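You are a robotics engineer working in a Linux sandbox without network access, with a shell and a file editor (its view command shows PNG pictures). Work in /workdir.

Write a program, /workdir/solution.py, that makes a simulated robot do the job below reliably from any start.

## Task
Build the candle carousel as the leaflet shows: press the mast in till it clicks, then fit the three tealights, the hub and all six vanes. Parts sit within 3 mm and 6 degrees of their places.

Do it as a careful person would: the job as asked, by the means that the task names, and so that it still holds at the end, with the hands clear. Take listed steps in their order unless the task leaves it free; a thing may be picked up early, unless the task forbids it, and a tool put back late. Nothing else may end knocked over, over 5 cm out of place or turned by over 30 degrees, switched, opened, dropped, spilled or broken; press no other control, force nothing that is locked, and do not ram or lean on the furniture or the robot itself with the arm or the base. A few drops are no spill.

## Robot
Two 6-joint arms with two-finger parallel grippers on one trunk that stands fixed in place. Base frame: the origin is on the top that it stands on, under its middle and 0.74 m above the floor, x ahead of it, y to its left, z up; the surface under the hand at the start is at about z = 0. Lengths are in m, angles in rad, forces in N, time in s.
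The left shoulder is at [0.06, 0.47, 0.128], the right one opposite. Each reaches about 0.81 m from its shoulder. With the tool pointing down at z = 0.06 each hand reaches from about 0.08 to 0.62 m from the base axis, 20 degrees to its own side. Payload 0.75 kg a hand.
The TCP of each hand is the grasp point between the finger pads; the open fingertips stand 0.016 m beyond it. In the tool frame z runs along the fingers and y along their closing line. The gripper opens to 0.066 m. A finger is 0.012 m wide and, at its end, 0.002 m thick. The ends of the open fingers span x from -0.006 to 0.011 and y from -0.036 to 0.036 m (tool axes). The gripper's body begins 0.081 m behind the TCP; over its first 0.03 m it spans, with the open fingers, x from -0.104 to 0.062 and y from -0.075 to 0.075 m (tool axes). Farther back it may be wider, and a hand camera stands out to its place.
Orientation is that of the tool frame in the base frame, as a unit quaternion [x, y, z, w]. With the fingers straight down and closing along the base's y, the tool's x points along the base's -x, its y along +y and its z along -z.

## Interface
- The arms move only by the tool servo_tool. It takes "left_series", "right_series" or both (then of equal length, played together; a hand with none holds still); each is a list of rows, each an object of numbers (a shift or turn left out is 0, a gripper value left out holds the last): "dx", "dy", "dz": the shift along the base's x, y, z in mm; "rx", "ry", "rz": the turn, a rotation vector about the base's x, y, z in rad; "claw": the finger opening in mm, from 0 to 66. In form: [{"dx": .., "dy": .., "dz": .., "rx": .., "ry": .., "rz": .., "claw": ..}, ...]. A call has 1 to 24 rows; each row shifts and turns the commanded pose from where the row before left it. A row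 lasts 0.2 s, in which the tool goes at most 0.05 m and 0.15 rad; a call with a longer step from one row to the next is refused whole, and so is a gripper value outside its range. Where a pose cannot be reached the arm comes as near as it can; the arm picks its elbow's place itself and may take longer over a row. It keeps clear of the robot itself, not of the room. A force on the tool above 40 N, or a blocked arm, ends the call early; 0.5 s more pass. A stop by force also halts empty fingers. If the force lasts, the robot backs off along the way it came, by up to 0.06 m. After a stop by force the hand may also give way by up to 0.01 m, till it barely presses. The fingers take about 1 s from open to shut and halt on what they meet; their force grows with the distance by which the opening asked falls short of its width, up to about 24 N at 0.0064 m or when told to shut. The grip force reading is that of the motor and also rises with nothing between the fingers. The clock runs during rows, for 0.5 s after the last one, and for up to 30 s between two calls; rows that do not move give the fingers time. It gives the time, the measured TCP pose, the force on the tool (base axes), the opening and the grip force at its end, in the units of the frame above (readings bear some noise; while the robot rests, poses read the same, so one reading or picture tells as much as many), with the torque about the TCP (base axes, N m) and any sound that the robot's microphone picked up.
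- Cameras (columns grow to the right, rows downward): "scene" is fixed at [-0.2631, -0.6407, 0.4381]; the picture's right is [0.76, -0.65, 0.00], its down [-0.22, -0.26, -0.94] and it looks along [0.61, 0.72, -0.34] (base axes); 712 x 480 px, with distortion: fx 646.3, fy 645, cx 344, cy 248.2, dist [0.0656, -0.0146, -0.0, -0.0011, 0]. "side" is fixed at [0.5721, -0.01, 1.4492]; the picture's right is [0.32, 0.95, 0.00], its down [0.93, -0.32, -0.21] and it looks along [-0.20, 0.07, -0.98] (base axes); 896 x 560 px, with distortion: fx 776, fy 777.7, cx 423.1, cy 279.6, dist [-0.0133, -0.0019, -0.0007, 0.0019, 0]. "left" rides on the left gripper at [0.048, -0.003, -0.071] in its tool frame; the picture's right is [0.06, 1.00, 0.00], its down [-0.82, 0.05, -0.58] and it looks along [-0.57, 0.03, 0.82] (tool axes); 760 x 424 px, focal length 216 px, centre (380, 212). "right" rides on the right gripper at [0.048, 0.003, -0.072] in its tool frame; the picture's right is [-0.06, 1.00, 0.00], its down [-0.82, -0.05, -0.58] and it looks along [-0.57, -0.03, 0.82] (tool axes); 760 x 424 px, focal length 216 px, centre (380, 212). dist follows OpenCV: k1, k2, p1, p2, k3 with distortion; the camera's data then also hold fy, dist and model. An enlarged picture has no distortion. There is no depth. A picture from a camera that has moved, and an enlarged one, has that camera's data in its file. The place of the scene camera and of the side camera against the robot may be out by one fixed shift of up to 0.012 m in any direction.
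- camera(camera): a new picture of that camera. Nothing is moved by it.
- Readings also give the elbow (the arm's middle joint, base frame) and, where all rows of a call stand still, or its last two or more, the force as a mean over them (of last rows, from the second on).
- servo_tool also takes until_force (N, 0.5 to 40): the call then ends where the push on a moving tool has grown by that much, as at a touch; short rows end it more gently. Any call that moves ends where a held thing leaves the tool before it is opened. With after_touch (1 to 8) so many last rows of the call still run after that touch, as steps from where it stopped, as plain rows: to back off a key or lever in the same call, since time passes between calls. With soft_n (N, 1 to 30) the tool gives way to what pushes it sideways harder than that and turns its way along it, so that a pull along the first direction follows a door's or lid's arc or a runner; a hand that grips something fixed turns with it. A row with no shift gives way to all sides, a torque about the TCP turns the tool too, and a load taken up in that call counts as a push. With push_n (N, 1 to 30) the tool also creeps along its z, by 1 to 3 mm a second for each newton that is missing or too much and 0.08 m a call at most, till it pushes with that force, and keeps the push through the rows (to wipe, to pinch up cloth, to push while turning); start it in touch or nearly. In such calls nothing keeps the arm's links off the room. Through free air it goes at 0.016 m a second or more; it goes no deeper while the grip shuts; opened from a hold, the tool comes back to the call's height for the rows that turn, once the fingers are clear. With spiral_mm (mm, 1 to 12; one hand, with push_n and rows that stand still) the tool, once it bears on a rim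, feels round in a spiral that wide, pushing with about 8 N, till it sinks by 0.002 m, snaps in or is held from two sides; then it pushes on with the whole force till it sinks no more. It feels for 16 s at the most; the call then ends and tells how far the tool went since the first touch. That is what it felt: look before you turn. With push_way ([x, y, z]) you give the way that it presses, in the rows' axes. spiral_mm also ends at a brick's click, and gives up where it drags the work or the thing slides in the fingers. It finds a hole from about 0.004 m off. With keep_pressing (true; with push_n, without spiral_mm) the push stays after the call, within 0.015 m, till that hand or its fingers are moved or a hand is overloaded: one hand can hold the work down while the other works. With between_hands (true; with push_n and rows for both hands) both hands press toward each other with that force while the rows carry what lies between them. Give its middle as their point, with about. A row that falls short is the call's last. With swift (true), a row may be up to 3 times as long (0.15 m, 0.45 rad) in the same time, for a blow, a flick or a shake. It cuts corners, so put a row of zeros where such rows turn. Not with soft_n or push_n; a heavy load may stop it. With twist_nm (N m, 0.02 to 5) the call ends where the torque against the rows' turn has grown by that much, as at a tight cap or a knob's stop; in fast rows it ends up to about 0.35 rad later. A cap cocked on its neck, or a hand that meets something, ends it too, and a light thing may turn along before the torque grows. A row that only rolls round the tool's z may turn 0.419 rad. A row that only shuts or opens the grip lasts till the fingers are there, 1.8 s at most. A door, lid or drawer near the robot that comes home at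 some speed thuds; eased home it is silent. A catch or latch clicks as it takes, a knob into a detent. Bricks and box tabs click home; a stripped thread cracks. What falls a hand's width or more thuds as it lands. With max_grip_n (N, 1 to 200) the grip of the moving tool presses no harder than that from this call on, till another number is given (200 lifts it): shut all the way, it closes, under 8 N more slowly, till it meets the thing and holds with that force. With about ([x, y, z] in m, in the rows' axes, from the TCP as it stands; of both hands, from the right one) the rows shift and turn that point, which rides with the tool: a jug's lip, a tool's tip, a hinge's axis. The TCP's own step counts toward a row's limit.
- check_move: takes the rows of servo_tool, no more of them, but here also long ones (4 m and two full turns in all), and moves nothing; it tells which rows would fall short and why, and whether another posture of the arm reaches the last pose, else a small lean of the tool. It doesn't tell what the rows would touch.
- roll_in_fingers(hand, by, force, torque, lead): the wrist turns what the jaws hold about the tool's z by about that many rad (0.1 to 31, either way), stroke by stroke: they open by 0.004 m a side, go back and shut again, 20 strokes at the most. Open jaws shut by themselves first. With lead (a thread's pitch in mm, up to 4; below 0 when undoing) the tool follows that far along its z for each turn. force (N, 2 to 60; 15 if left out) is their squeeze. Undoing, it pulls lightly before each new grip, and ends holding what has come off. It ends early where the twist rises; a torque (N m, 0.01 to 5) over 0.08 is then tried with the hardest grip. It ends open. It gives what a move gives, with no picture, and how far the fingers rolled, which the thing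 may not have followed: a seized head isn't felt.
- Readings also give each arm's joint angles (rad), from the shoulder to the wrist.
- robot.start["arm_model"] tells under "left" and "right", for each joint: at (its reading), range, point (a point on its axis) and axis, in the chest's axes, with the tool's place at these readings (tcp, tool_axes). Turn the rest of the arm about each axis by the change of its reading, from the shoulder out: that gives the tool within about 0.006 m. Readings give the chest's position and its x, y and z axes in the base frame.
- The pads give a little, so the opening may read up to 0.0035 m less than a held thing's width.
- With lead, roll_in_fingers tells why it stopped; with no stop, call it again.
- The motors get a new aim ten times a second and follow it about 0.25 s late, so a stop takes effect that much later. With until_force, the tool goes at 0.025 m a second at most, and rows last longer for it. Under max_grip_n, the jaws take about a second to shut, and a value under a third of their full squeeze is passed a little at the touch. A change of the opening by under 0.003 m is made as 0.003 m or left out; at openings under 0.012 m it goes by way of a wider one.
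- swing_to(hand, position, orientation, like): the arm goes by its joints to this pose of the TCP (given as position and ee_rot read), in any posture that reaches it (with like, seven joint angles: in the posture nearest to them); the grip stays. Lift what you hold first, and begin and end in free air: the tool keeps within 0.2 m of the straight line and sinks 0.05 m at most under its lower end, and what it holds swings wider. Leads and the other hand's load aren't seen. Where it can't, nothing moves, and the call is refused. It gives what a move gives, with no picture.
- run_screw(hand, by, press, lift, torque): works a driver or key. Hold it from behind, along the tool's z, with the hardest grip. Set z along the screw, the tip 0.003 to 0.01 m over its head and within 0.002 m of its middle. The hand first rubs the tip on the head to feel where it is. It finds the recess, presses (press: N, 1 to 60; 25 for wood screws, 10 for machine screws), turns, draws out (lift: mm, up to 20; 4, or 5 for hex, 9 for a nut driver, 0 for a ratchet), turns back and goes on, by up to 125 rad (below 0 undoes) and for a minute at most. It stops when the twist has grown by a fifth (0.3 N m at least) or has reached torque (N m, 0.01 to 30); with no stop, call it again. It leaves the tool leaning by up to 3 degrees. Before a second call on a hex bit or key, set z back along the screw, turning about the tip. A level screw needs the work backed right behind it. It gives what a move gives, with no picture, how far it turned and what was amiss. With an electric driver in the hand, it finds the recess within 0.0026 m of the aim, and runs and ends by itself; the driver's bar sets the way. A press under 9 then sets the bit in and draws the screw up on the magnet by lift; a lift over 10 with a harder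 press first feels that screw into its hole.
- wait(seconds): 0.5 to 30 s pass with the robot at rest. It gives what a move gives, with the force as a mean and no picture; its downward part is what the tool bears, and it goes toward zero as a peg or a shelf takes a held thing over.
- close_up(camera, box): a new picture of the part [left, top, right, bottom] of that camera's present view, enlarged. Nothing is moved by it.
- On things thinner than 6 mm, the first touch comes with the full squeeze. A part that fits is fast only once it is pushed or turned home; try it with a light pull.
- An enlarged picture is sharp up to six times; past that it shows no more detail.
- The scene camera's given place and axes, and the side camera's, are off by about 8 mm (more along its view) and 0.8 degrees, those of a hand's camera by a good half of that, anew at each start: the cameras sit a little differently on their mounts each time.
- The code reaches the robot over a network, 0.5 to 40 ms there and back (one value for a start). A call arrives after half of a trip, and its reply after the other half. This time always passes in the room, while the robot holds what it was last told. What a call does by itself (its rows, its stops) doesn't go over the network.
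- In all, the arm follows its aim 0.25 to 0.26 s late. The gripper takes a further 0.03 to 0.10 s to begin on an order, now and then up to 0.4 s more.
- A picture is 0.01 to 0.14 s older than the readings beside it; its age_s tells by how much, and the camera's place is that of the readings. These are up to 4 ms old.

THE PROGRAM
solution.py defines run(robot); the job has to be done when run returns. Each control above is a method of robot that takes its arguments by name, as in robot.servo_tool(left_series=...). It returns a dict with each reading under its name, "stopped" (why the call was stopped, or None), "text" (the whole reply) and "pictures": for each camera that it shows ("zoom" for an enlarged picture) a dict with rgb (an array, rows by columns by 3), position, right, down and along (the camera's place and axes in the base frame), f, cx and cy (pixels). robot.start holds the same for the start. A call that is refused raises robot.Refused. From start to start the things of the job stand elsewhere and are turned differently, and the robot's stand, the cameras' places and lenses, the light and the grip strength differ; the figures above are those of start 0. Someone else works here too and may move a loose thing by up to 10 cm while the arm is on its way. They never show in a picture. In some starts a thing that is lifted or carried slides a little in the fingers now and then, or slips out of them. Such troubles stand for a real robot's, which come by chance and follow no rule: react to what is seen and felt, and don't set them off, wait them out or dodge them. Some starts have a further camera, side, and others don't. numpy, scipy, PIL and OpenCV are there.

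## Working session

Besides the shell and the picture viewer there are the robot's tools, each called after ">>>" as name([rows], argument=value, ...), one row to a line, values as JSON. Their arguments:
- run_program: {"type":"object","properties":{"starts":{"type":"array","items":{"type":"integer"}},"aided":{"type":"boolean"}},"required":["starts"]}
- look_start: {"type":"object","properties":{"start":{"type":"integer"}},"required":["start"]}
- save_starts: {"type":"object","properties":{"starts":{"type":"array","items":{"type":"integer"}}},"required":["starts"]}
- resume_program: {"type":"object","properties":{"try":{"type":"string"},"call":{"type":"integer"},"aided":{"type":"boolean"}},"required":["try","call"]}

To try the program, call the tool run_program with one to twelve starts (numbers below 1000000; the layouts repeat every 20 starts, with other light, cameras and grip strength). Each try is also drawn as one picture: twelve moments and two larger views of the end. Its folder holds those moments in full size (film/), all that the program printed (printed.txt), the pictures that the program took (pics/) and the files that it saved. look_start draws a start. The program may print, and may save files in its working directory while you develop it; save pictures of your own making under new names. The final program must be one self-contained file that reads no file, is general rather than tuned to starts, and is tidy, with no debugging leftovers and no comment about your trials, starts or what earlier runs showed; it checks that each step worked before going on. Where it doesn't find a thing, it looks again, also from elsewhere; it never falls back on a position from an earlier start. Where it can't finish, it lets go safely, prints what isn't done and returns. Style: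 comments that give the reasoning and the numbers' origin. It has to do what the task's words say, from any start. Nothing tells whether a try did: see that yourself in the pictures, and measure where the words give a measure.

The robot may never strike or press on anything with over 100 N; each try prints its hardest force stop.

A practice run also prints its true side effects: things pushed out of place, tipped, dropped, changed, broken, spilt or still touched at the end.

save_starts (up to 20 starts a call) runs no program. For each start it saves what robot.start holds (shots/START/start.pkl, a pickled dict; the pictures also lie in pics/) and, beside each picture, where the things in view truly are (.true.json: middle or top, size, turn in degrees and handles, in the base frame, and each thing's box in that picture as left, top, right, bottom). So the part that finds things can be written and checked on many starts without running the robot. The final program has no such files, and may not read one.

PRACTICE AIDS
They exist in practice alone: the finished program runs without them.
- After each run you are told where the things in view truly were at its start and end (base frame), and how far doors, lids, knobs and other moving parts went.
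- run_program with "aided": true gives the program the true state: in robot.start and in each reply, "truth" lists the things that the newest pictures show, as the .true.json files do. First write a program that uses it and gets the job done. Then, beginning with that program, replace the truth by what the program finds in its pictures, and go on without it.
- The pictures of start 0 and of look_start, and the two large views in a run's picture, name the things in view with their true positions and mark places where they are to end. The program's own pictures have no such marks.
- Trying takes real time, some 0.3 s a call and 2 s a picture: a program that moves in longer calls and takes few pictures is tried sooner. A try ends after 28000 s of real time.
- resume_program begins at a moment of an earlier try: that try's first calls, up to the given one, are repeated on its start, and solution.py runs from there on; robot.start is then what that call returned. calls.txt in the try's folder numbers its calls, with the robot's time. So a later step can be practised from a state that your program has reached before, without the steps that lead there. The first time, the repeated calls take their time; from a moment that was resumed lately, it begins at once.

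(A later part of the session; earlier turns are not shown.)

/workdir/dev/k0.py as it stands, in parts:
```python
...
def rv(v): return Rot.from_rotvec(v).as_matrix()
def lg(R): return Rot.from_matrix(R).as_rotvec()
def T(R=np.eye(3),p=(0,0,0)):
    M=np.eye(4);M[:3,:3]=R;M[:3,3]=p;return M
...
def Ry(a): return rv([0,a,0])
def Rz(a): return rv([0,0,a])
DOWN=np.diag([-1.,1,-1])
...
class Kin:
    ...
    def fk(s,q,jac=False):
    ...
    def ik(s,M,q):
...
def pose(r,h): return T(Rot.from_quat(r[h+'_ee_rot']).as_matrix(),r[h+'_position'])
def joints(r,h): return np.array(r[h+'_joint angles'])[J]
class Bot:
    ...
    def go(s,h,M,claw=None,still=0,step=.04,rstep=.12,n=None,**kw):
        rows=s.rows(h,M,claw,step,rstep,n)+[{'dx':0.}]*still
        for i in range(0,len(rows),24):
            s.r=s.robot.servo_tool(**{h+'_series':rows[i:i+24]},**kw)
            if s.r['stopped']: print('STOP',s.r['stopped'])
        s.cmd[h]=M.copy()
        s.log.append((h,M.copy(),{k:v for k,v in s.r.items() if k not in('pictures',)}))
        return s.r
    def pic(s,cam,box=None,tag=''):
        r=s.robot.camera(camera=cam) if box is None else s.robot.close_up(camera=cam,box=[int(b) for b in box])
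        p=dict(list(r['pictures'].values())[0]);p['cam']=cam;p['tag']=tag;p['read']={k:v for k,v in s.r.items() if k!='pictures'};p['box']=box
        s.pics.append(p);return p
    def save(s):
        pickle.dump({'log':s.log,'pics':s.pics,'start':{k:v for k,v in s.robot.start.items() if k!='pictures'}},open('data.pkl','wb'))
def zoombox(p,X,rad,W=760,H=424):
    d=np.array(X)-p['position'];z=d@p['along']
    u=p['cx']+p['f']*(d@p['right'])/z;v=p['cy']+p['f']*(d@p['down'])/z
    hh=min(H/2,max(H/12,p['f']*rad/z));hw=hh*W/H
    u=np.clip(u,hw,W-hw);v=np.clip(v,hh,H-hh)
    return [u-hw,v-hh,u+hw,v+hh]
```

```bash
cd /workdir; head -52 runs/003_start4/printed.txt | sed 's/fk \[[^]]*\]//' | cut -c1-170
```

```text
zero t 0.8 perr [-0.4  0.1  0.1]  dq [ 0.4712 -0.6362 -0.9461  0.9631  0.5366  1.9434] [-0.8, -1.2, -0.9]
M0 t 2.1 perr [-0.9 -0.2 -0.1]  dq [-1.4591  4.7553 -4.8733  4.3554 11.0467 -0.6026] [4.9, 3.8, 0.0]
wait t 4.6 perr [-1.3 -0.6 -0.5]  dq [-1.4591  2.7553 -1.8733  4.3554  9.0467 -0.6026] [4.4, 3.8, -0.1]
zero t 5.3 perr [-1.4 -0.7 -0.5]  dq [-1.4591  2.7553  0.1267  4.3554  9.0467 -0.6026] [4.7, 4.8, 0.7]
ax0 1 t 6.0 perr [-2.2 -0.6 -0.5]  dq [0.3501 0.3002 3.0826 4.3567 6.545  0.2059] [3.0, 3.9, 0.4]
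ax0 1 t 6.7 perr [-2.9 -1.5 -0.5]  dq [-0.8488 -2.1584  6.0488  4.358   6.0365  0.0065] [2.6, 1.3, -1.0]
ax0 1 t 7.4 perr [-3.8 -1.5 -0.4]  dq [ 0.9443 -6.6204  9.0254  4.3593  5.5211  1.799 ] [0.2, 0.9, -0.5]
ax0 1 t 8.2 perr [-3.6 -2.4 -0.6]  dq [-1.2705 -9.0859 12.0123  4.3607  4.9987 -1.4164] [-1.9, -2.5, -2.0]
ax0 1 t 8.9 perr [-3.7 -2.4  0.5]  dq [ -0.4932 -11.5548  11.0096   4.362    4.4694  -1.6397] [-2.2, -1.2, -1.4]
ax0 1 t 9.6 perr [-3.5 -2.3  1.1]  dq [ -0.7238 -14.0271  13.0173   4.3633   3.9331  -1.8709] [-3.8, -2.3, -2.9]
ax0 -1 t 10.3 perr [-2.4 -2.2  1.3]  dq [ -2.4932 -11.5548   8.0096   4.362    4.4694  -3.6397] [-2.6, -1.9, -0.6]
ax0 -1 t 11.0 perr [-1.3 -2.2  1.4]  dq [-4.2705 -7.0859  5.0123  4.3607  4.9987 -5.4164] [-1.2, -0.5, -1.0]
ax0 -1 t 11.7 perr [-0.1 -1.9  1.4]  dq [-6.0557 -4.6204  2.0254  4.3593  3.5211 -3.201 ] [3.2, 1.2, 0.8]
ax0 -1 t 12.4 perr [ 0.8 -1.9  1.3]  dq [-7.8488 -4.1584 -0.9512  4.358   4.0365 -4.9935] [1.9, 1.6, 0.1]
ax0 -1 t 13.1 perr [ 1.3 -1.3  1.3]  dq [-7.6499 -1.6998 -3.9174  4.3567  4.545  -5.7941] [2.8, 2.8, 0.8]
ax0 -1 t 13.8 perr [ 0.5 -1.4 -0.2]  dq [-6.4591  0.7553 -1.8733  4.3554  5.0467 -5.6026] [3.4, 2.7, 1.0]
ax0 -1 t 14.6 perr [ 0.9 -1.9 -0.6]  dq [-8.2763  3.207  -2.8189  4.354   5.5415 -5.4193] [4.5, 3.7, 0.5]
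ax0 -1 t 15.3 perr [ 0.5 -1.7 -1.9]  dq [-8.1017  5.6553  1.2458  4.3527  3.0294 -5.2441] [5.4, 4.1, 0.1]
ax0 -1 t 16.0 perr [ 1.1 -2.2 -1.5]  dq [-7.9352  5.1001 -1.6793  4.3514  3.5106 -7.077 ] [5.7, 4.3, 0.6]
ax0 -1 t 16.7 perr [ 1.3 -1.3 -1.8]  dq [-6.7769  7.5415 -2.594   4.3501  3.9849 -5.9181] [5.2, 3.4, 0.9]
ax0 -1 t 17.4 perr [ 0.5 -1.2 -1. ]  dq [-6.6268  4.9795 -0.4986  4.3487  4.4524 -3.7675] [6.3, 4.4, -0.3]
ax0 -1 t 18.1 perr [ 1.1 -1.1 -1.1]  dq [-6.485   7.414  -3.3929  4.3474  4.9132 -5.6252] [4.7, 3.8, 0.4]
ax0 1 t 18.8 perr [ 0.  -1.2 -1.1]  dq [-4.6268  2.9795  1.5014  4.3487  4.4524 -3.7675] [4.1, 3.6, 0.7]
ax0 1 t 19.6 perr [-1.  -1.2 -1.1]  dq [-2.7769  0.5415  4.406   4.3501  3.9849 -1.9181] [1.5, 0.2, -0.7]
ax0 1 t 20.3 perr [-2.  -1.2 -1.1]  dq [-0.9352 -1.8999  7.3207  4.3514  3.5106 -0.077 ] [1.5, 1.6, -1.3]
ax0 1 t 21.0 perr [-3.  -1.2 -1. ]  dq [ 0.8983 -4.3447 10.2458  4.3527  3.0294 -0.2441] [-0.3, 0.9, -0.5]
ax0 1 t 21.7 perr [-3.6 -1.5 -0.9]  dq [ 0.7237 -6.793  13.1811  4.354   0.5415 -0.4193] [-1.4, -0.7, -2.0]
ax0 1 t 22.4 perr [-4.1 -2.1 -0.9]  dq [ 0.5409 -9.2447 14.1267  4.3554  2.0467 -0.6026] [-2.2, -0.8, -2.6]
ax1 1 t 23.1 perr [-3.1 -2.4  0.4]  dq [ -1.6815 -11.2453  12.5349   4.354   -0.3598  -2.8249] [-3.8, -1.8, -1.2]
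ax1 1 t 23.8 perr [-2.7 -2.9  1.2]  dq [ -3.8959 -13.2513  11.9537   4.3525   1.2286  -5.0391] [-3.3, -2.0, -1.8]
ax1 1 t 24.5 perr [-2.  -3.3  1.6]  dq [ -6.1022 -13.2626  10.383    4.3511   0.8117  -5.2453] [-4.3, -3.5, -1.8]
ax1 1 t 25.2 perr [-2.1 -3.5  2.4]  dq [ -6.3006 -15.2791   9.8228   4.3497   2.3895  -5.4434] [-4.4, -3.9, -1.8]
ax1 1 t 26.0 perr [-2.2 -3.9  2.2]  dq [ -6.4909 -16.301   12.2732   4.3484   2.9621  -4.6336] [-3.8, -3.2, -0.6]
ax1 1 t 26.7 perr [-2.7 -4.2  2. ]  dq [ -7.6733 -16.328   14.7341   4.347    2.5293  -6.8159] [-2.7, -3.0, -1.0]
ax1 -1 t 27.4 perr [-2.2 -2.8  1.8]  dq [ -5.4909 -12.301    8.2732   4.3484   2.9621  -4.6336] [-0.1, -0.2, 0.0]
ax1 -1 t 28.1 perr [-2.2 -1.7  1.8]  dq [ -3.3006 -10.2791   5.8228   4.3497   2.3895  -2.4434] [-0.9, -0.7, -0.1]
ax1 -1 t 28.8 perr [-2.2 -0.7  1.8]  dq [-1.1022 -8.2626  3.383   4.3511  2.8117 -0.2453] [-0.4, 0.2, 0.8]
ax1 -1 t 29.5 perr [-2.2  0.2  1.8]  dq [ 1.1041 -6.2513  0.9537  4.3525  3.2286  0.9609] [0.5, 0.8, 0.4]
ax1 -1 t 30.2 perr [-1.8  0.8  1.4]  dq [ 2.3185 -4.2453  0.5349  4.354   3.6402  1.1751] [2.5, 2.0, 0.8]
ax1 -1 t 30.9 perr [-1.1  0.2  1. ]  dq [ 0.5409 -2.2447  0.1267  4.3554  4.0467 -0.6026] [3.1, 2.4, 0.8]
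ax1 -1 t 31.7 perr [-1.5 -0.1 -0.1]  dq [-0.2286 -0.2494  0.729   4.3568  4.448   0.6277] [3.6, 3.9, 0.5]
ax1 -1 t 32.4 perr [-1.5  0.8 -0.1]  dq [ 2.01    1.7406 -1.6583  4.3582  4.8441  2.8661] [3.8, 3.7, 0.4]
ax1 -1 t 33.1 perr [-1.3  0.  -1.1]  dq [ 0.2567  3.7252 -0.035   4.3597  5.2351 -0.8874] [4.2, 3.9, 0.6]
ax1 -1 t 33.8 perr [-1.1 -0.2 -1.3]  dq [-0.4884  3.7044  0.5988  4.3612  5.6211 -1.6328] [5.4, 5.4, 0.9]
ax1 -1 t 34.5 perr [-1.3  0.4 -1.6]  dq [1.7746 5.6781 0.2431 4.3626 4.0019 0.63  ] [5.1, 4.5, 1.4]
ax1 -1 t 35.2 perr [-0.5  0.  -1.6]  dq [-1.9542  5.6465 -0.1022  4.3641  4.3777 -2.099 ] [5.3, 4.4, 0.5]
ax1 1 t 35.9 perr [-0.5 -1.1 -1.3]  dq [-4.2254  2.6781  2.2431  4.3626  4.0019 -4.37  ] [2.1, 0.8, 0.1]
ax1 1 t 36.6 perr [-0.6 -2.1 -1.2]  dq [-6.4884  0.7044  4.5988  4.3612  3.6211 -6.6328] [1.7, 1.1, -0.5]
ax1 1 t 37.4 perr [-1.1 -2.3 -1.2]  dq [-6.7433 -1.2748  6.965   4.3597  3.2351 -3.8874] [2.0, 1.6, -1.2]
ax1 1 t 38.1 perr [-1.2 -3.  -1.1]  dq [-6.99   -3.2594  9.3417  4.3582  2.8441 -6.1339] [0.8, 0.1, -2.2]
ax1 1 t 38.8 perr [-1.9 -3.4 -1.1]  dq [-6.2286 -5.2494  9.729   4.3568  2.448  -5.3723] [-0.5, -1.0, -2.1]
ax1 1 t 39.5 perr [-2.1 -3.7 -0.8]  dq [-6.4591 -7.2447 12.1267  4.3554  2.0467 -5.6026] [-2.4, -2.4, -1.4]
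```

```bash
cd /workdir; cat > solution.py <<'E'
import sys; sys.path.insert(0,'/workdir/dev')
from k0 import *
np.set_printoptions(precision=4,suppress=True,linewidth=170)
def run(robot):
    b=Bot(robot);t0=time.time()
    def view(h,X,yaw,tx,ty,rad,tag,d=0.075,full=True):
        R=rv(np.radians([tx,ty,0]))@Rz(np.radians(yaw))@DOWN
        M=T(R,np.array(X)-R@[0.015,0,d])
        q=b.kin[h].ik(M,joints(b.r,h))
        if np.any(q<b.kin[h].rng[:,0]) or np.any(q>b.kin[h].rng[:,1]) or np.abs(b.kin[h].fk(q)-M).max()>1e-4:
            print('skip',tag,yaw,tx,ty,q);return
        b.go(h,M,still=1)
        p=b.pic(h,tag=tag+'_full')
        b.pic(h,zoombox(p,X,rad),tag=tag)
    b.go('left',T(DOWN,[.3,.33,.25]))
    V=[.358,-.32,.03]
    for a in [(0,0,0),(0,0,-45),(0,45,0),(0,-35,0),(90,0,0),(90,45,-20),(-90,-35,0),(0,30,-40)]:
        view('right',V,*a,.035,'vane')
    b.go('right',T(DOWN,[.3,-.3,.2]))
    view('right',[.281,-.352,.02],0,0,0,.05,'vside')
    view('right',[.281,-.352,.02],90,0,0,.04,'vside')
    view('right',[.438,-.30,.02],0,0,0,.02,'block')
    b.go('right',T(DOWN,[.3,-.2,.2]))
    for a in [(0,0,0),(0,35,0),(0,0,-35)]:
        view('right',[.363,-.02,.03],*a,.09,'base',d=.1)
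        p=b.pics[-2];b.pic('right',zoombox(p,[.363,-.02,.03],.015),tag='hole');b.pic('right',zoombox(p,[.316,-.02,.03],.03),tag='pocket')
    b.go('right',T(DOWN,[.25,-.1,.16]))
    for a in [(0,0,0),(0,45,0),(0,0,-45)]:
        view('right',[.234,-.03,.02],*a,.028,'tea')
    b.go('right',T(DOWN,[.3,-.25,.25]))
    # leaflet
    R=Ry(np.radians(-35))@DOWN
    b.go('right',T(R,[.40,-.04,.22]),still=1)
    p=b.pic('right',tag='leaf_full')
    for X in ([.62,.06,.19],[.62,-.14,.19],[.57,.06,.07],[.57,-.14,.07]):
        b.pic('right',zoombox(p,X,.08),tag='leaf')
    b.go('right',T(DOWN,[.3,-.25,.25]))
    for a in [(0,0,0),(0,-45,0),(0,-25,-35)]:
        view('left',[.436,.206,.03],*a,.035,'hub') if a!=(0,0,0) else view('left',[.436,.206,.03],-90,-20,0,.035,'hub')
    b.go('left',T(DOWN,[.3,.2,.2]))
    R=Ry(np.radians(-55))@DOWN
    b.go('left',T(R,[.36,.13,.13]),still=1)
    p=b.pic('left',tag='mast_full')
    b.pic('left',zoombox(p,[.443,.13,.15],.025),tag='mast');b.pic('left',zoombox(p,[.443,.13,.03],.025),tag='mast')
    b.go('left',T(DOWN,[.3,.25,.25]))
    print(time.time()-t0);b.save()
E
```

```text
(no output)
```

>>> run_program(starts=[4])

```text
start 4: the program ran to its end; ended at 68 s after 79 calls; force stops 0; side effects: none; picture: runs/004_start4/film.png
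truly, at the start (base frame, m): red heart tealight middle [0.234, -0.03, 0.021], turned -115.0 degrees; red heart tealight middle [0.165, 0.166, 0.012], turned -52.0 degrees; red heart tealight middle [0.266, 0.356, 0.021], turned 12.0 degrees; fan hub middle [0.436, 0.206, 0.026], turned 144.0 degrees; petal vane middle [0.279, -0.211, 0.02], turned 86.0 degrees; petal vane middle [0.358, -0.195, 0.029], turned -90.0 degrees; petal vane middle [0.445, -0.177, 0.022], turned 143.0 degrees; petal vane middle [0.281, -0.352, 0.019], turned -17.0 degrees; petal vane middle [0.358, -0.32, 0.029], turned -90.0 degrees; petal vane middle [0.502, -0.337, 0.019], turned -58.0 degrees; brass mast middle [0.443, 0.13, 0.088], turned -90.0 degrees; carousel base middle [0.363, -0.02, 0.019], turned -90.0 degrees; teal work board middle [0.373, -0.02, 0.014], turned -90.0 degrees; candle carousel leaflet middle [0.643, -0.037, 0.133], turned -90.0 degrees
truly, at the end (base frame, m): red heart tealight middle [0.234, -0.03, 0.021], turned -115.0 degrees; red heart tealight middle [0.165, 0.166, 0.012], turned -52.0 degrees; red heart tealight middle [0.266, 0.356, 0.021], turned 12.0 degrees; fan hub middle [0.436, 0.206, 0.026], turned 144.0 degrees; petal vane middle [0.281, -0.213, 0.02], turned 89.0 degrees; petal vane middle [0.358, -0.195, 0.029], turned -90.0 degrees; petal vane middle [0.445, -0.177, 0.022], turned 143.0 degrees; petal vane middle [0.281, -0.352, 0.019], turned -17.0 degrees; petal vane middle [0.358, -0.32, 0.029], turned -90.0 degrees; petal vane middle [0.502, -0.337, 0.019], turned -58.0 degrees; brass mast middle [0.443, 0.13, 0.088], turned -90.0 degrees; carousel base middle [0.363, -0.02, 0.019], turned -90.0 degrees; teal work board middle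 [0.373, -0.02, 0.014], turned -90.0 degrees
skip block 0 0 0 [ 0.4081  0.302   1.6155  0.0005  1.2247 -5.876 ]
skip tea 0 0 -45 [ 1.5929  0.4345  1.6604  5.4333  1.2231 -4.3119]
102.50821495056152
```

```bash
cd /workdir; cat > dev/sheet.py <<'E'
import sys,pickle,cv2,numpy as np
def sheet(ims,out,cols=2,w=760,labels=None):
    L=[]
    for i,im in enumerate(ims):
        h=int(w*424/760);s=min(w/im.shape[1],h/im.shape[0])
        im=cv2.resize(im,None,fx=s,fy=s,interpolation=cv2.INTER_AREA) if abs(s-1)>1e-6 else im.copy()
        c=np.zeros((h,w,3),np.uint8);c[:im.shape[0],:im.shape[1]]=im[:h,:w]
        if labels: cv2.putText(c,str(labels[i]),(5,18),0,.55,(255,255,0),1,cv2.LINE_AA)
        L.append(c)
    while len(L)%cols:L.append(L[0]*0)
    cv2.imwrite(out,np.vstack([np.hstack(L[i:i+cols]) for i in range(0,len(L),cols)])[...,::-1])
if __name__=='__main__':
    d=pickle.load(open(sys.argv[1],'rb'));tags=sys.argv[2].split(',')
    I=[i for i,p in enumerate(d['pics']) if p['tag'] in tags or str(i) in tags]
    sheet([d['pics'][i]['rgb'] for i in I],'/workdir/v/s.png',int(sys.argv[3]) if len(sys.argv)>3 else 2,int(sys.argv[4]) if len(sys.argv)>4 else 760,[f"{i} {d['pics'][i]['tag']}" for i in I])
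E
python3 dev/sheet.py runs/004_start4/data.pkl vane,vside; cp v/s.png v/a.png;  python3 dev/sheet.py runs/004_start4/data.pkl leaf; cp v/s.png v/b.png; python3 dev/sheet.py runs/004_start4/data.pkl hub,mast,tea,hole,pocket 3 640
```

```text
(no output)
```

View /workdir/v/a.png

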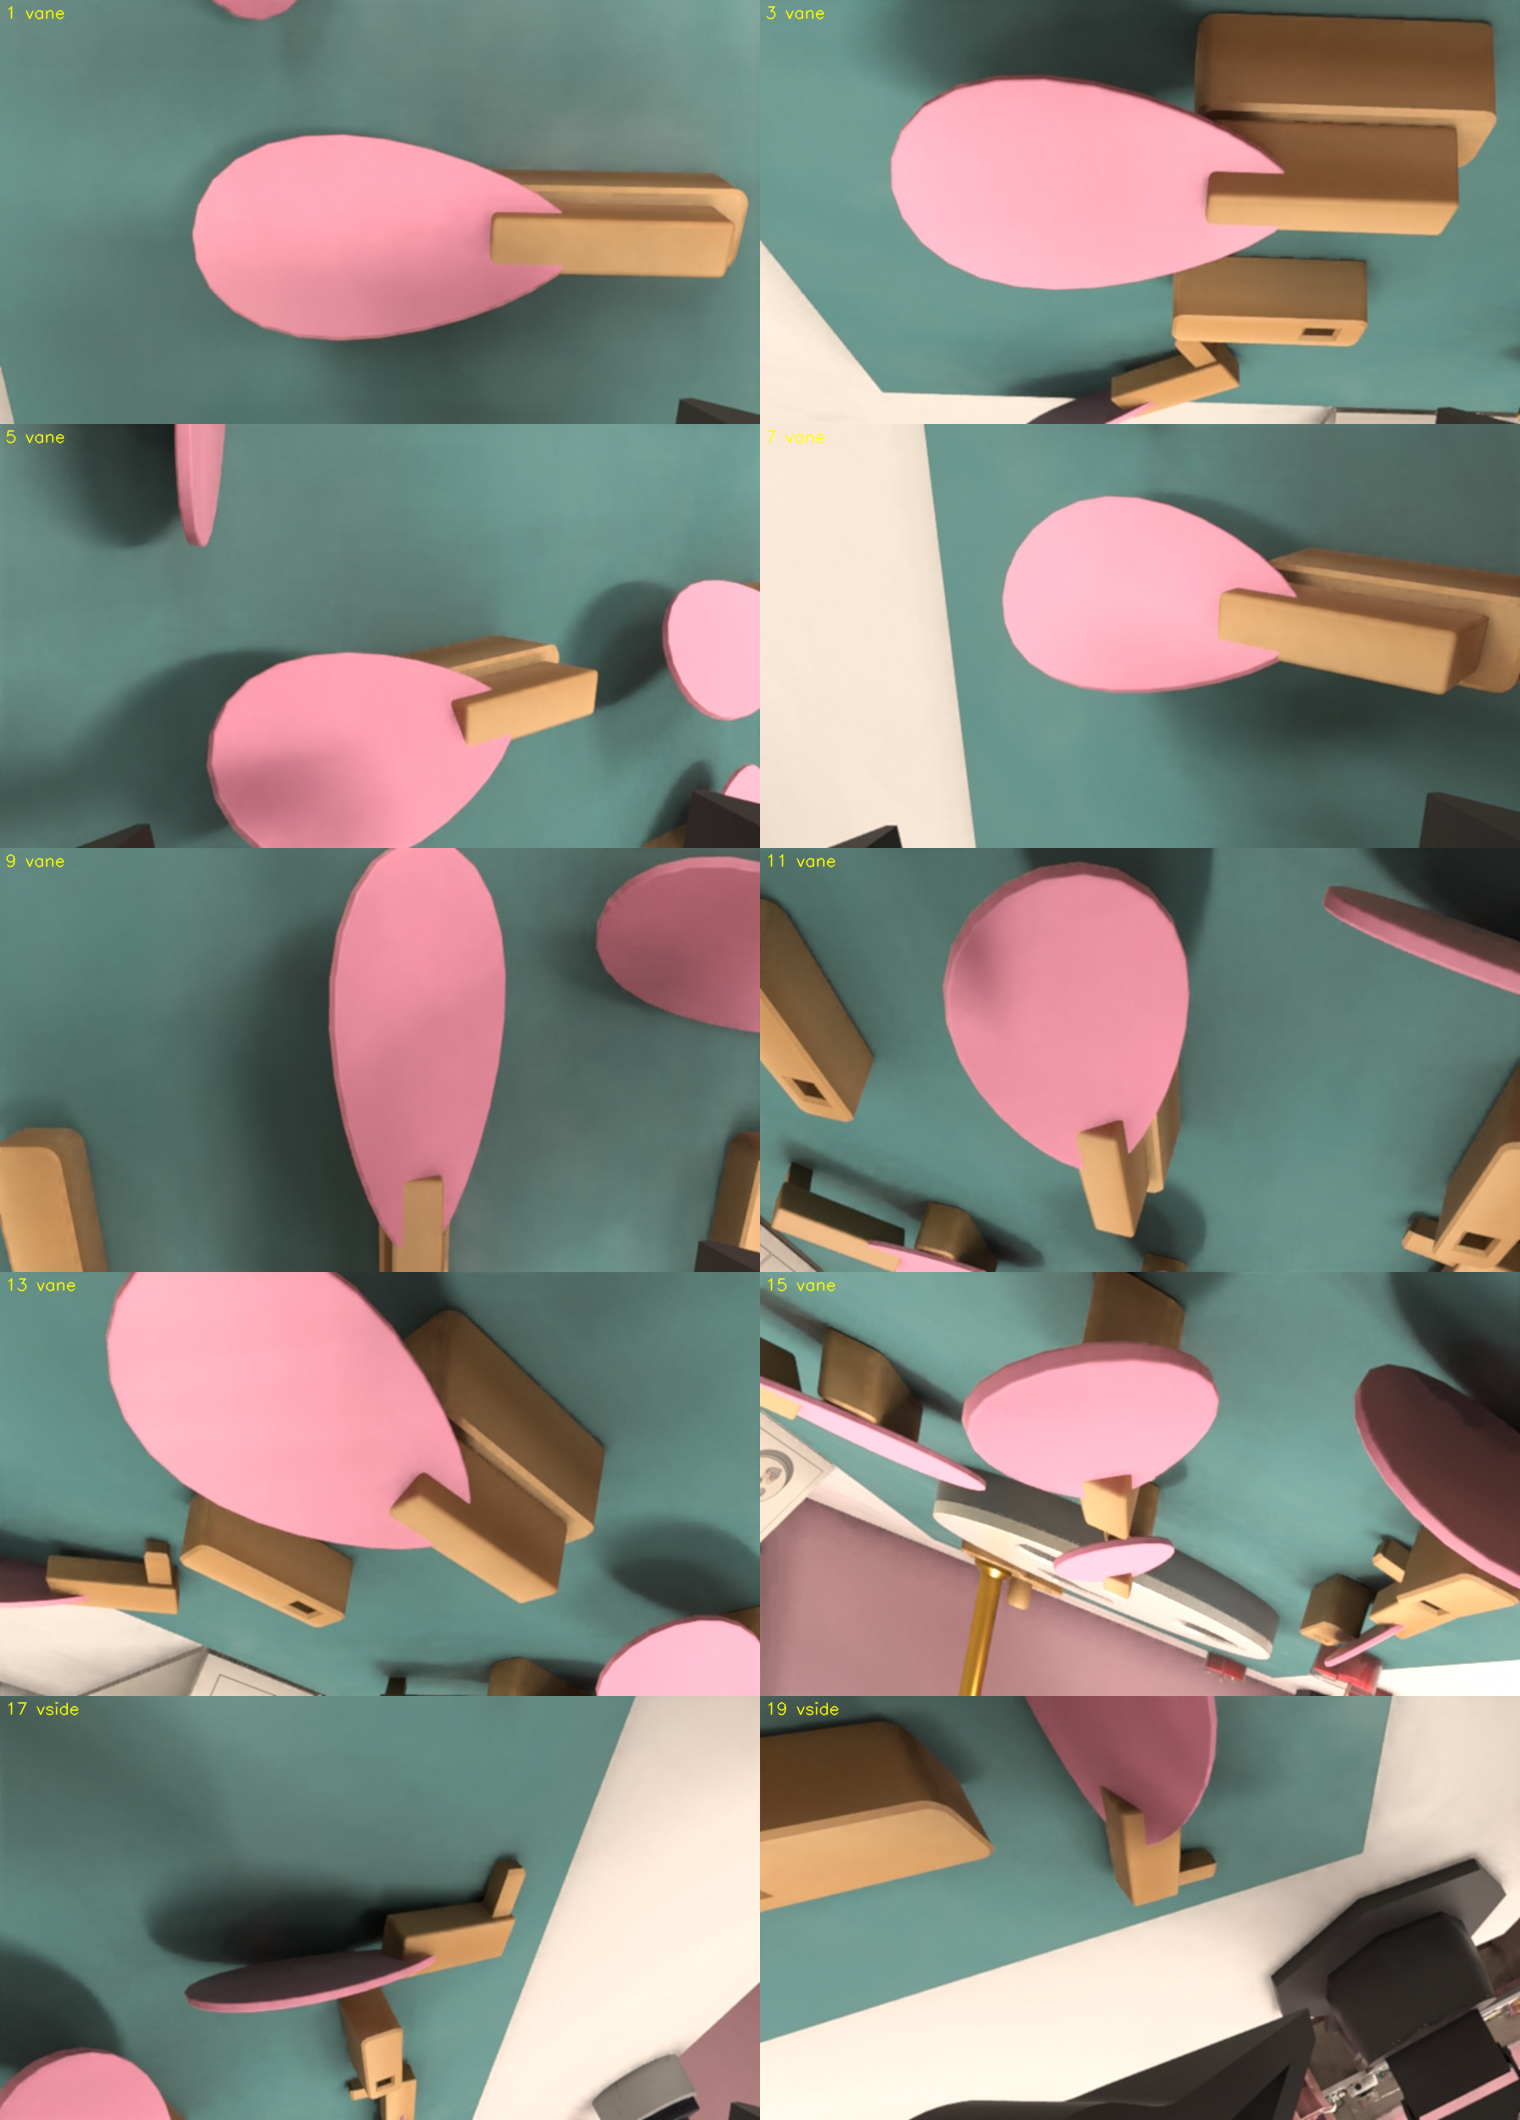

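View /workdir/v/b.png

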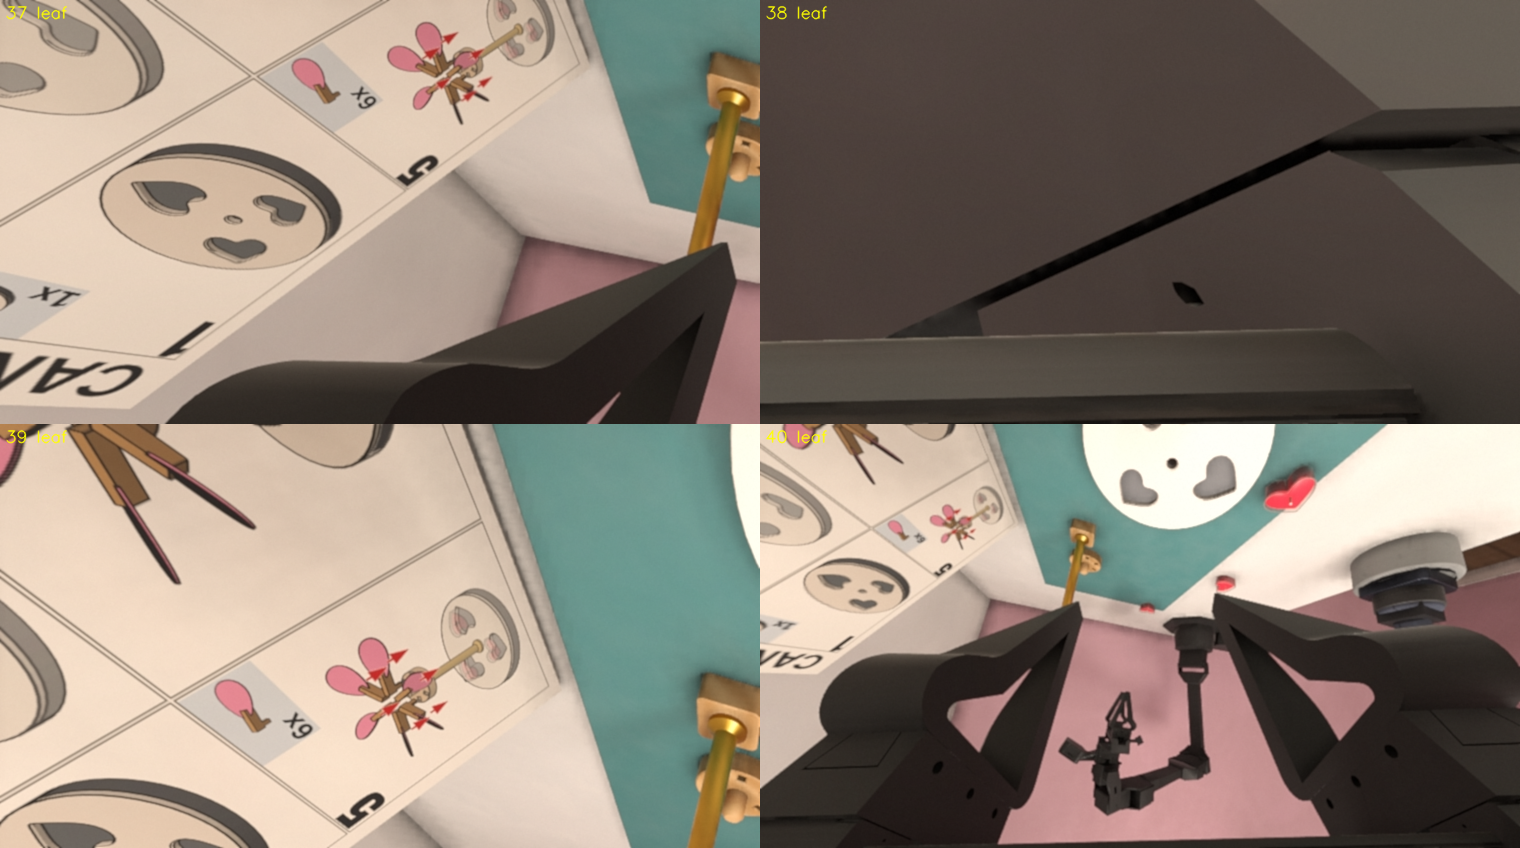

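View /workdir/v/s.png

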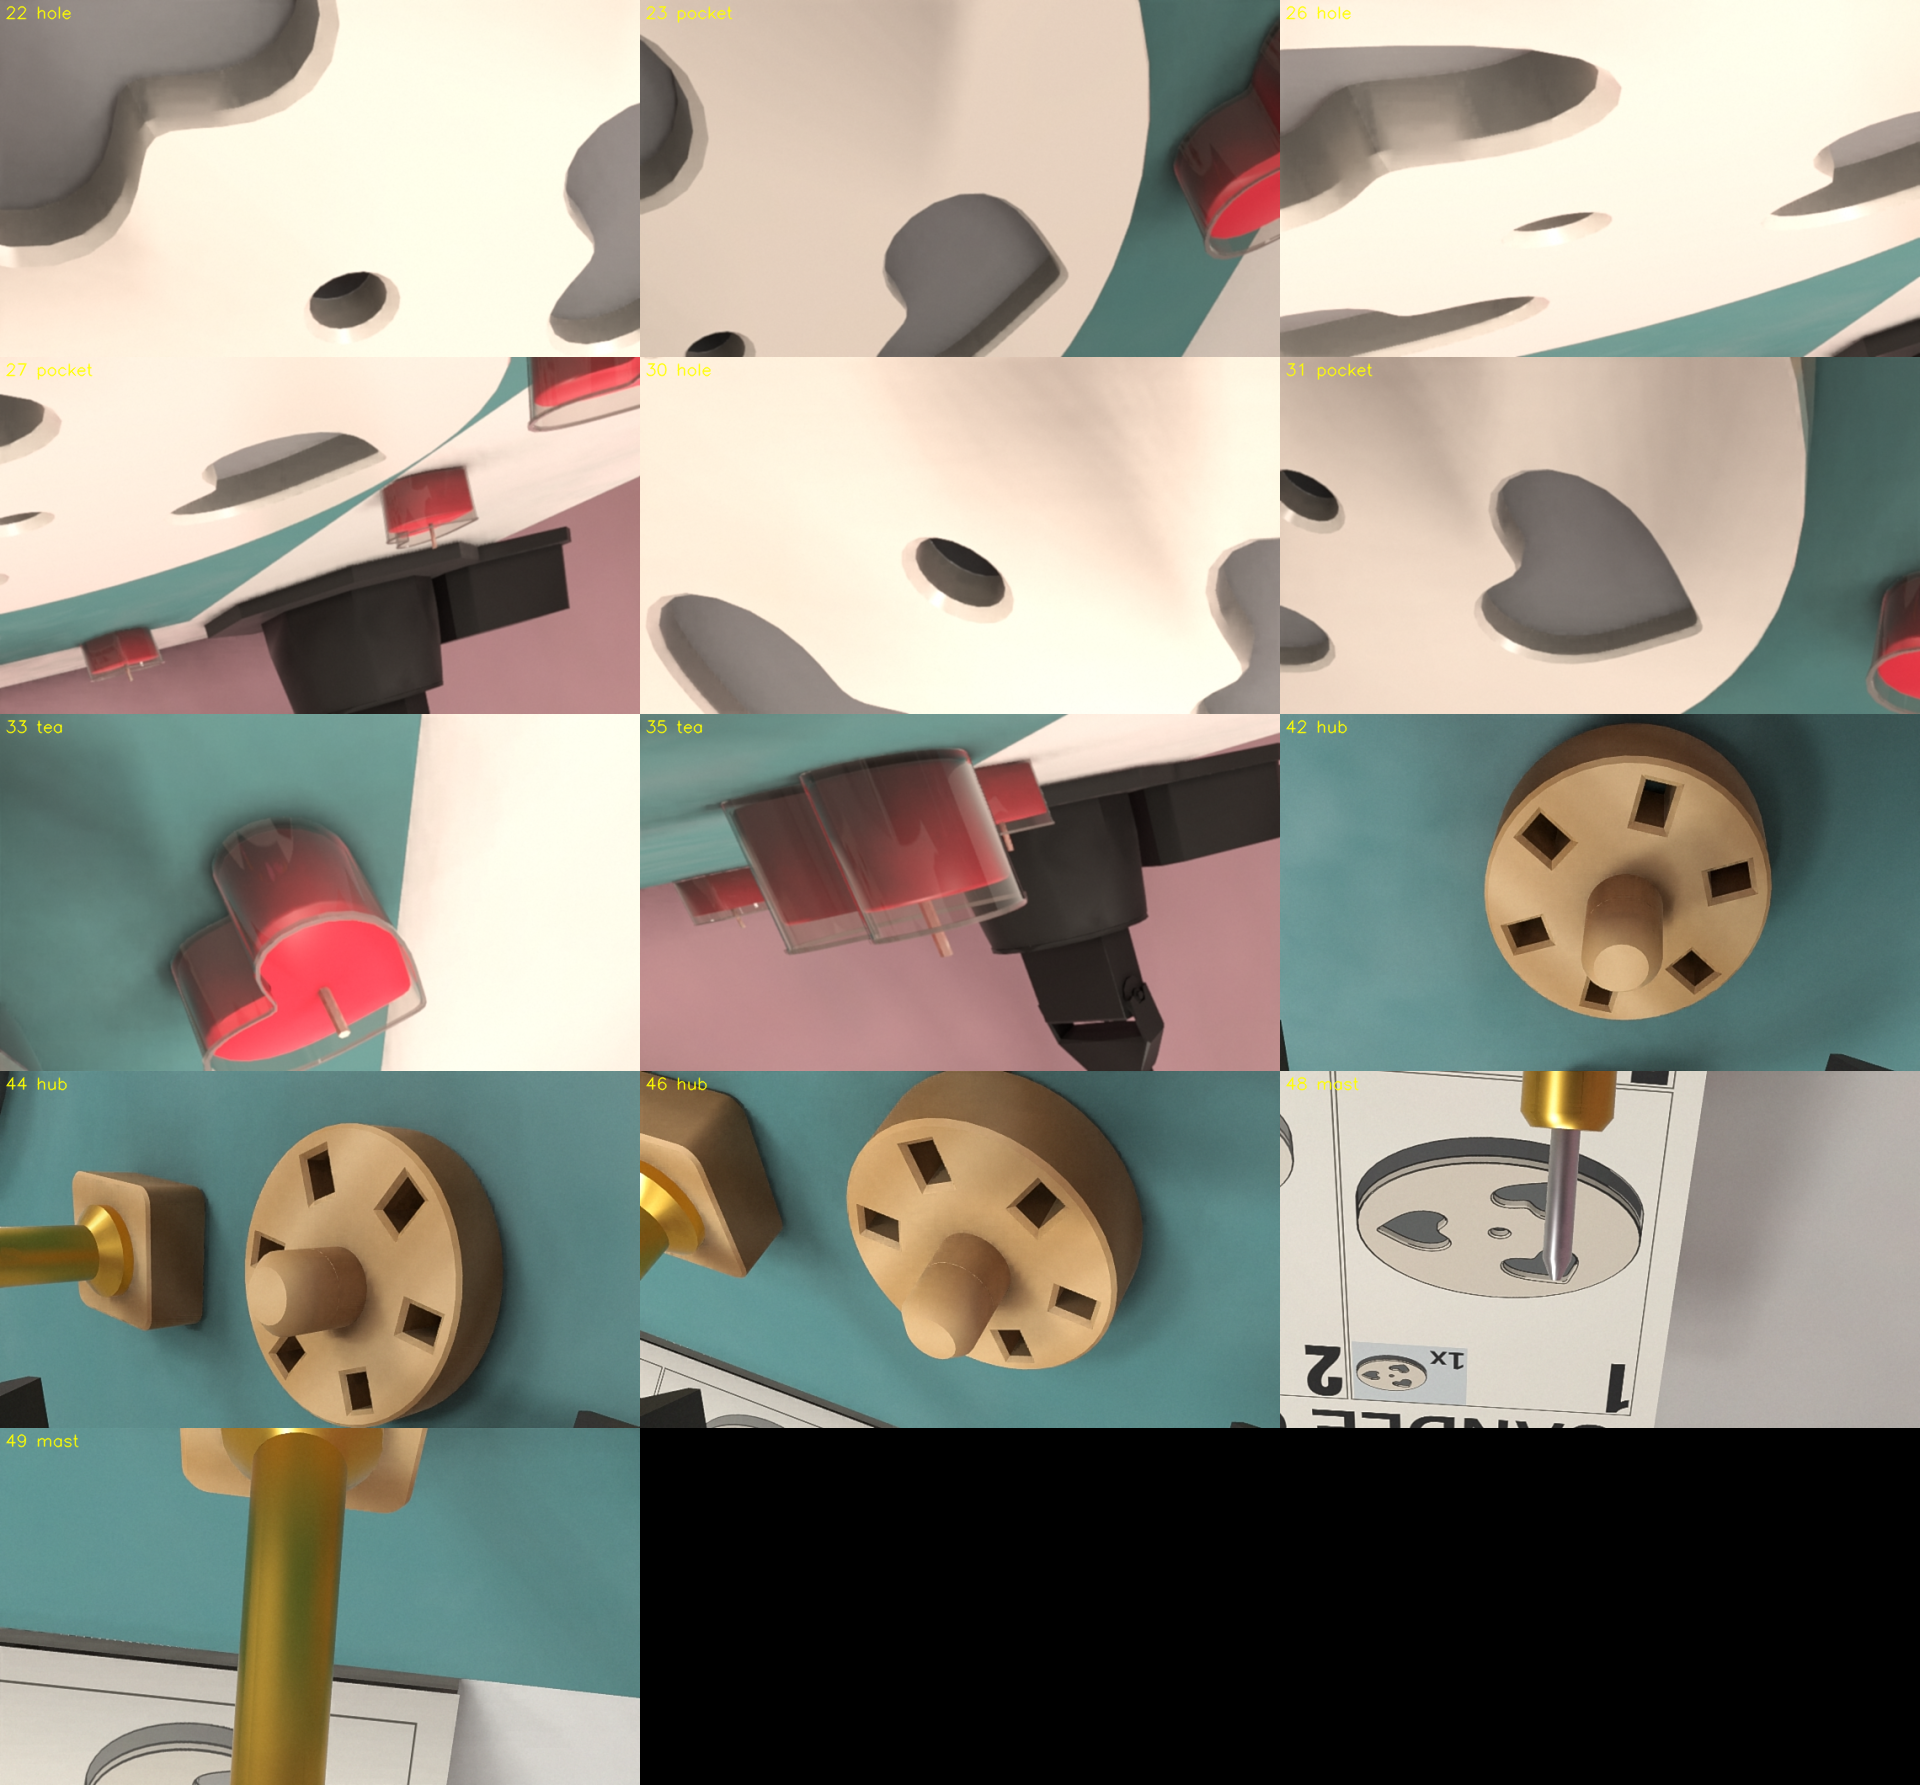

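```bash
cd /workdir; python3 - <<'E'
import sys; sys.path.insert(0,'dev')
from k0 import *
np.set_printoptions(precision=3,suppress=True,linewidth=170)
d=pickle.load(open('runs/004_start4/data.pkl','rb'))
for h,M,r in d['log'][:16]:
    P=pose(r,h)
    print(h,r['clock'],(P[:3,3]-M[:3,3])*1000,np.degrees(lg(P[:3,:3]@M[:3,:3].T)),joints(r,h),[ (k,v) for k,v in r.items() if not k.startswith(('left_','right_','chest','text','clock'))])
E
```

```text
left 2.0 [ 2.5 -1.6  7.6] [-0.344 -0.115  0.458] [ 0.525 -0.257  1.749  0.005  1.648  0.532] [('stopped', None), ("left joints allow a turn about the tool's z of", [3.491, -2.443])]
right 3.9 [-2.2 -2.5  6.9] [ 0.573 -0.344 -0.115] [0.438 0.019 1.946 0.007 1.168 0.436] [('stopped', None), ("right joints allow a turn about the tool's z of", [2.618, -3.491])]
right 6.0 [-1.074 -1.1    2.86 ] [ 0.124 -0.028  0.299] [ 0.918 -0.339  2.609 -1.133  0.665  1.775] [('stopped', None), ("right joints allow a turn about the tool's z of", [1.222, -4.712])]
right 8.8 [-5.5   -0.867  1.767] [ 0.284  0.263 -0.635] [-0.148  0.082  2.204  0.866  1.176 -0.621] [('stopped', None), ("right joints allow a turn about the tool's z of", [3.665, -2.443])]
right 12.0 [-4.2   -1.918  1.564] [0.449 0.35  0.73 ] [ 0.778  0.365  1.651 -0.415  1.574  0.859] [('stopped', None), ("right joints allow a turn about the tool's z of", [2.094, -3.84])]
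right 15.5 [-2.1 -0.2 -0.9] [0.162 1.621 0.162] [ 0.499  0.033  1.957  0.016  1.176 -1.082] [('stopped', None), ("right joints allow a turn about the tool's z of", [4.014, -1.92])]
right 17.9 [-1.694 -0.336  5.154] [0.115 0.677 1.196] [-0.147 -0.194  2.532  1.133  0.946 -2.506] [('stopped', None), ("right joints allow a turn about the tool's z of", [5.585, -0.524])]
right 21.0 [-19.    -53.931  -5.04 ] [-19.032 -11.342 123.157] [ 0.405 -0.417  2.747  2.751  0.087 -2.99 ] [('stopped', None), ('right hand out of reach, approached as far as the arm can', 'row 1 (row 1: joint 6 at its end (1 is at the shoulder); short by 0.003 m and 0.087 rad)'), ("right joints allow a turn about the tool's z of", [6.283, -0.175])]
right 24.4 [-12.308 -37.756   2.698] [ -1.985 -62.219  83.588] [-0.393  0.264  2.307  0.979  1.574 -3.058] [('stopped', None), ('right hand out of reach, approached as far as the arm can', 'row 13 (row 13: joint 6 at its end (1 is at the shoulder); short by 0.005 m and 0.105 rad)'), ("right joints allow a turn about the tool's z of", [6.109, 0.0])]
right 26.6 [-11.7 -38.5  -4. ] [ 61.586 -15.066  83.127] [-0.035 -0.045  2.053  0.792  1.772 -1.737] [('stopped', None), ("right joints allow a turn about the tool's z of", [4.712, -1.222])]
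right 27.9 [-10.1 -36.2   5.7] [ 60.738 -15.747  84.159] [-0.188  0.141  2.187  0.661  1.604 -2.066] [('stopped', None), ("right joints allow a turn about the tool's z of", [5.061, -0.873])]
right 31.5 [-11.7 -37.7   2.7] [16.278 61.183 83.635] [ 0.476  0.353  1.874 -0.059  1.909 -2.693] [('stopped', None), ("right joints allow a turn about the tool's z of", [5.76, -0.349])]
right 34.9 [ -7.  -38.1  -3.2] [ 60.825 -14.413  83.964] [ 0.278  0.005  1.979  0.922  1.571 -1.538] [('stopped', None), ("right joints allow a turn about the tool's z of", [4.538, -1.396])]
right 36.8 [-13.8 -41.3  -3.6] [ 60.399 -14.67   84.057] [ 0.6    0.524  1.459  1.028  1.319 -1.375] [('stopped', None), ("right joints allow a turn about the tool's z of", [4.363, -1.571])]
right 38.8 [-10.7   -36.542   0.585] [ 60.119 -60.699  60.249] [ 0.421  0.621  1.745  1.506  1.555 -2.157] [('stopped', None), ("right joints allow a turn about the tool's z of", [5.061, -0.873])]
right 41.2 [-11.33  -38.4   -11.319] [  1.448 -13.576 104.089] [ 0.813  0.208  1.911  0.946  0.691 -1.712] [('stopped', None), ("right joints allow a turn about the tool's z of", [4.712, -1.222])]
```

```bash
cd /workdir/dev; cat > k1.py <<'E'
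"""experiment helpers: analytic kinematics + joint-space moves"""
from k0 import *
SG={'left':-1,'right':1};SH={'left':np.array([.06,.47,.128]),'right':np.array([.06,-.47,.128])}
L1=np.hypot(.06,.3);A1=np.arctan2(.06,.3);L2=.3;L3=.1997
LO=np.array([-3.054,-1.815,.035,-3.054,-1.832,-3.054]);HI=np.array([3.054,1.221,3.106,3.054,2.199,3.054])
def jq(r,h):
    s=SG[h];return joints(r,h)*[s,1,1,s,1,s]
def fk(h,q,frames=False):
    R0=Rz(q[0]);R1=R0@Ry(q[1]);e=SH[h]+R1@[.06,0,.3];R2=R1@Ry(q[2]);w=e+R2@[0,0,L2]
    R3=R2@Rz(q[3]);R4=R3@Ry(q[4]);R=R4@Rz(q[5]);M=T(R,w+R[:,2]*L3)
    if frames: return M,np.array([SH[h],SH[h],e,w,w,w]),np.array([R0[:,2],R0[:,1],R0[:,1],R2[:,2],R3[:,1],R[:,2]])
    return M
def ik(h,M,flip=1):
    w=M[:3,3]-M[:3,2]*L3-SH[h];az=np.arctan2(w[1],w[0]);r=np.hypot(w[0],w[1]);d=np.linalg.norm(w)
    c=(d*d-L1**2-L2**2)/(2*L1*L2)
    if abs(c)>1:return None
    b=np.arccos(c);u=np.arctan2(r,w[2])-np.arctan2(L2*np.sin(b),L1+L2*c)
    q1=u-A1;q2=b+A1
    W=(Rz(az)@Ry(q1+q2)).T@M[:3,:3]
    q=np.array([az,q1,q2,np.arctan2(flip*W[1,2],flip*W[0,2]),flip*np.arccos(np.clip(W[2,2],-1,1)),np.arctan2(flip*W[2,1],-flip*W[2,0])])
    return q
def ok(q,m=.08): return q is not None and np.all(q>LO+m) and np.all(q<HI-m)
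class Bot2(Bot):
    def __init__(s,robot):
        super().__init__(robot);s.q={h:ik(h,s.cmd[h]) for h in SG}
    def path(s,h,q,step=.045,rstep=.135):
        q0=s.q[h];n=1
        while True:
            P=[fk(h,q0+(q-q0)*k/n) for k in range(n+1)]
            D=[np.r_[B[:3,3]-A[:3,3],lg(B[:3,:3]@A[:3,:3].T)] for A,B in zip(P,P[1:])]
            if max(np.linalg.norm(d[:3]) for d in D)<step and max(np.linalg.norm(d[3:]) for d in D)<rstep and np.abs(q-q0).max()/n<.3:return P,D
            n+=1
    def goq(s,h,q,claw=None,still=0,**kw):
        P,D=s.path(h,q,*((.13,.4) if kw.get('swift') else ()))
        rows=[dict(zip(('dx','dy','dz','rx','ry','rz'),map(float,np.r_[d[:3]*1000,d[3:]]))) for d in D]+[{'dx':0.} for _ in range(still)]
        if claw is not None:
            for r in rows:r['claw']=claw
        for i in range(0,len(rows),24):
            s.r=s.robot.servo_tool(**{h+'_series':rows[i:i+24]},**kw)
            odd=[(k,v) for k,v in s.r.items() if not k.startswith(('left_','right_','chest','text','clock','pictures','truth','left joints','right joints')) and v]
            if odd:print('ODD',odd)
        s.q[h]=np.array(q);s.cmd[h]=fk(h,q)
        s.log.append((h,s.cmd[h].copy(),{k:v for k,v in s.r.items() if k not in('pictures',)}))
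        return s.r
    def gom(s,h,M,flip=1,**kw):
        q=ik(h,M,flip);assert ok(q,.02),q
        return s.goq(h,q,**kw)
GB=np.array([[x,y,z] for x in(-.11,-.03,.065) for y in(-.08,0,.08) for z in(-.081,-.15)]+[[0,y,z] for y in(-.04,0,.04) for z in(.016,-.04)])
def safe(h,q,bx,by):
    M,pt,_=fk(h,q,True);P=np.vstack([GB@M[:3,:3].T+M[:3,3],pt[3:4],(pt[2]+pt[3])[None]/2])
    if P[:,2].min()<.075:return False
    if np.any((np.hypot(P[:,0]-bx-.07,P[:,1]-by-.15)<.09)&(P[:,2]<.21)):return False
    if np.any((P[:,0]>bx+.13+np.minimum(P[:,2],.27)*.55)&(P[:,2]<.31)) or P[:,0].max()>bx+.3:return False
    if np.any((np.hypot(P[:,0],P[:,1])<.13)) or np.any(P[:,1]*SG[h]>.2):return False
    return True
E
cd ..; cat > solution.py <<'E'
import sys; sys.path.insert(0,'/workdir/dev')
from k1 import *
np.set_printoptions(precision=4,suppress=True,linewidth=170)
def run(robot):
    b=Bot2(robot);t0=time.time();print(time.ctime())
    bd=[t for t in robot.start['truth'] if 'board' in t['name']][0]['centre'];bx,by=bd[:2]
    rng=np.random.default_rng(int(by*1000+500))
    park={h:ik(h,T(DOWN,[.28,-SG[h]*.42,.28])) for h in SG}
    for h in SG:
        print(h,jq(b.r,h)-b.q[h]); b.gom(h,T(DOWN,b.cmd[h][:3,3]*[1,1,0]+[0,0,.27]));b.goq(h,park[h])
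    for h in ('right','left'):
        n=0
        while n<26:
            R=rv(np.r_[rng.normal(size=2)*.45,0])@Rz(rng.uniform(-2.6,2.6))@DOWN
            p=np.array([bx+rng.uniform(-.18,.1),by-SG[h]*rng.uniform(-.05,.33),rng.uniform(.09,.25)])
            q=ik(h,T(R,p))
            if not ok(q,.15) or q[4]<.35 or q[2]<.5:continue
            al=R@[-.57,0,.82]
            if al[2]>-.6:continue
            c=p+R@[.048,0,-.071];g=c-(R@[-.25,0,.97])*c[2]/(R@[-.25,0,.97])[2]
            if abs(g[0]-bx)>.13 or abs(g[1]-by+.08)>.28 :continue
            if np.abs(q-b.q[h]).max()>2.2 or not all(safe(h,b.q[h]+(q-b.q[h])*t,bx,by) for t in np.linspace(0,1,25)):continue
            b.goq(h,q,still=1);b.pic(h,tag='cal');n+=1
            if n%4==0:
                q2=q+rng.choice([-1,1],6)*.04
                b.goq(h,q2,still=1);b.pic(h,tag='cal2')
        M=b.cmd[h].copy();M[2,3]=.28
        q=ik(h,M)
        if ok(q):b.goq(h,q)
        if h=='right':b.goq(h,park[h])
    print(time.time()-t0,time.ctime());b.save()
E
```

```text
(no output)
```

>>> run_program(starts=[3,6,14], aided=true)

```text
start 3: the simulator could not run this start; take another

start 6: the simulator could not run this start; take another

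start 14: the simulator could not run this start; take another
```

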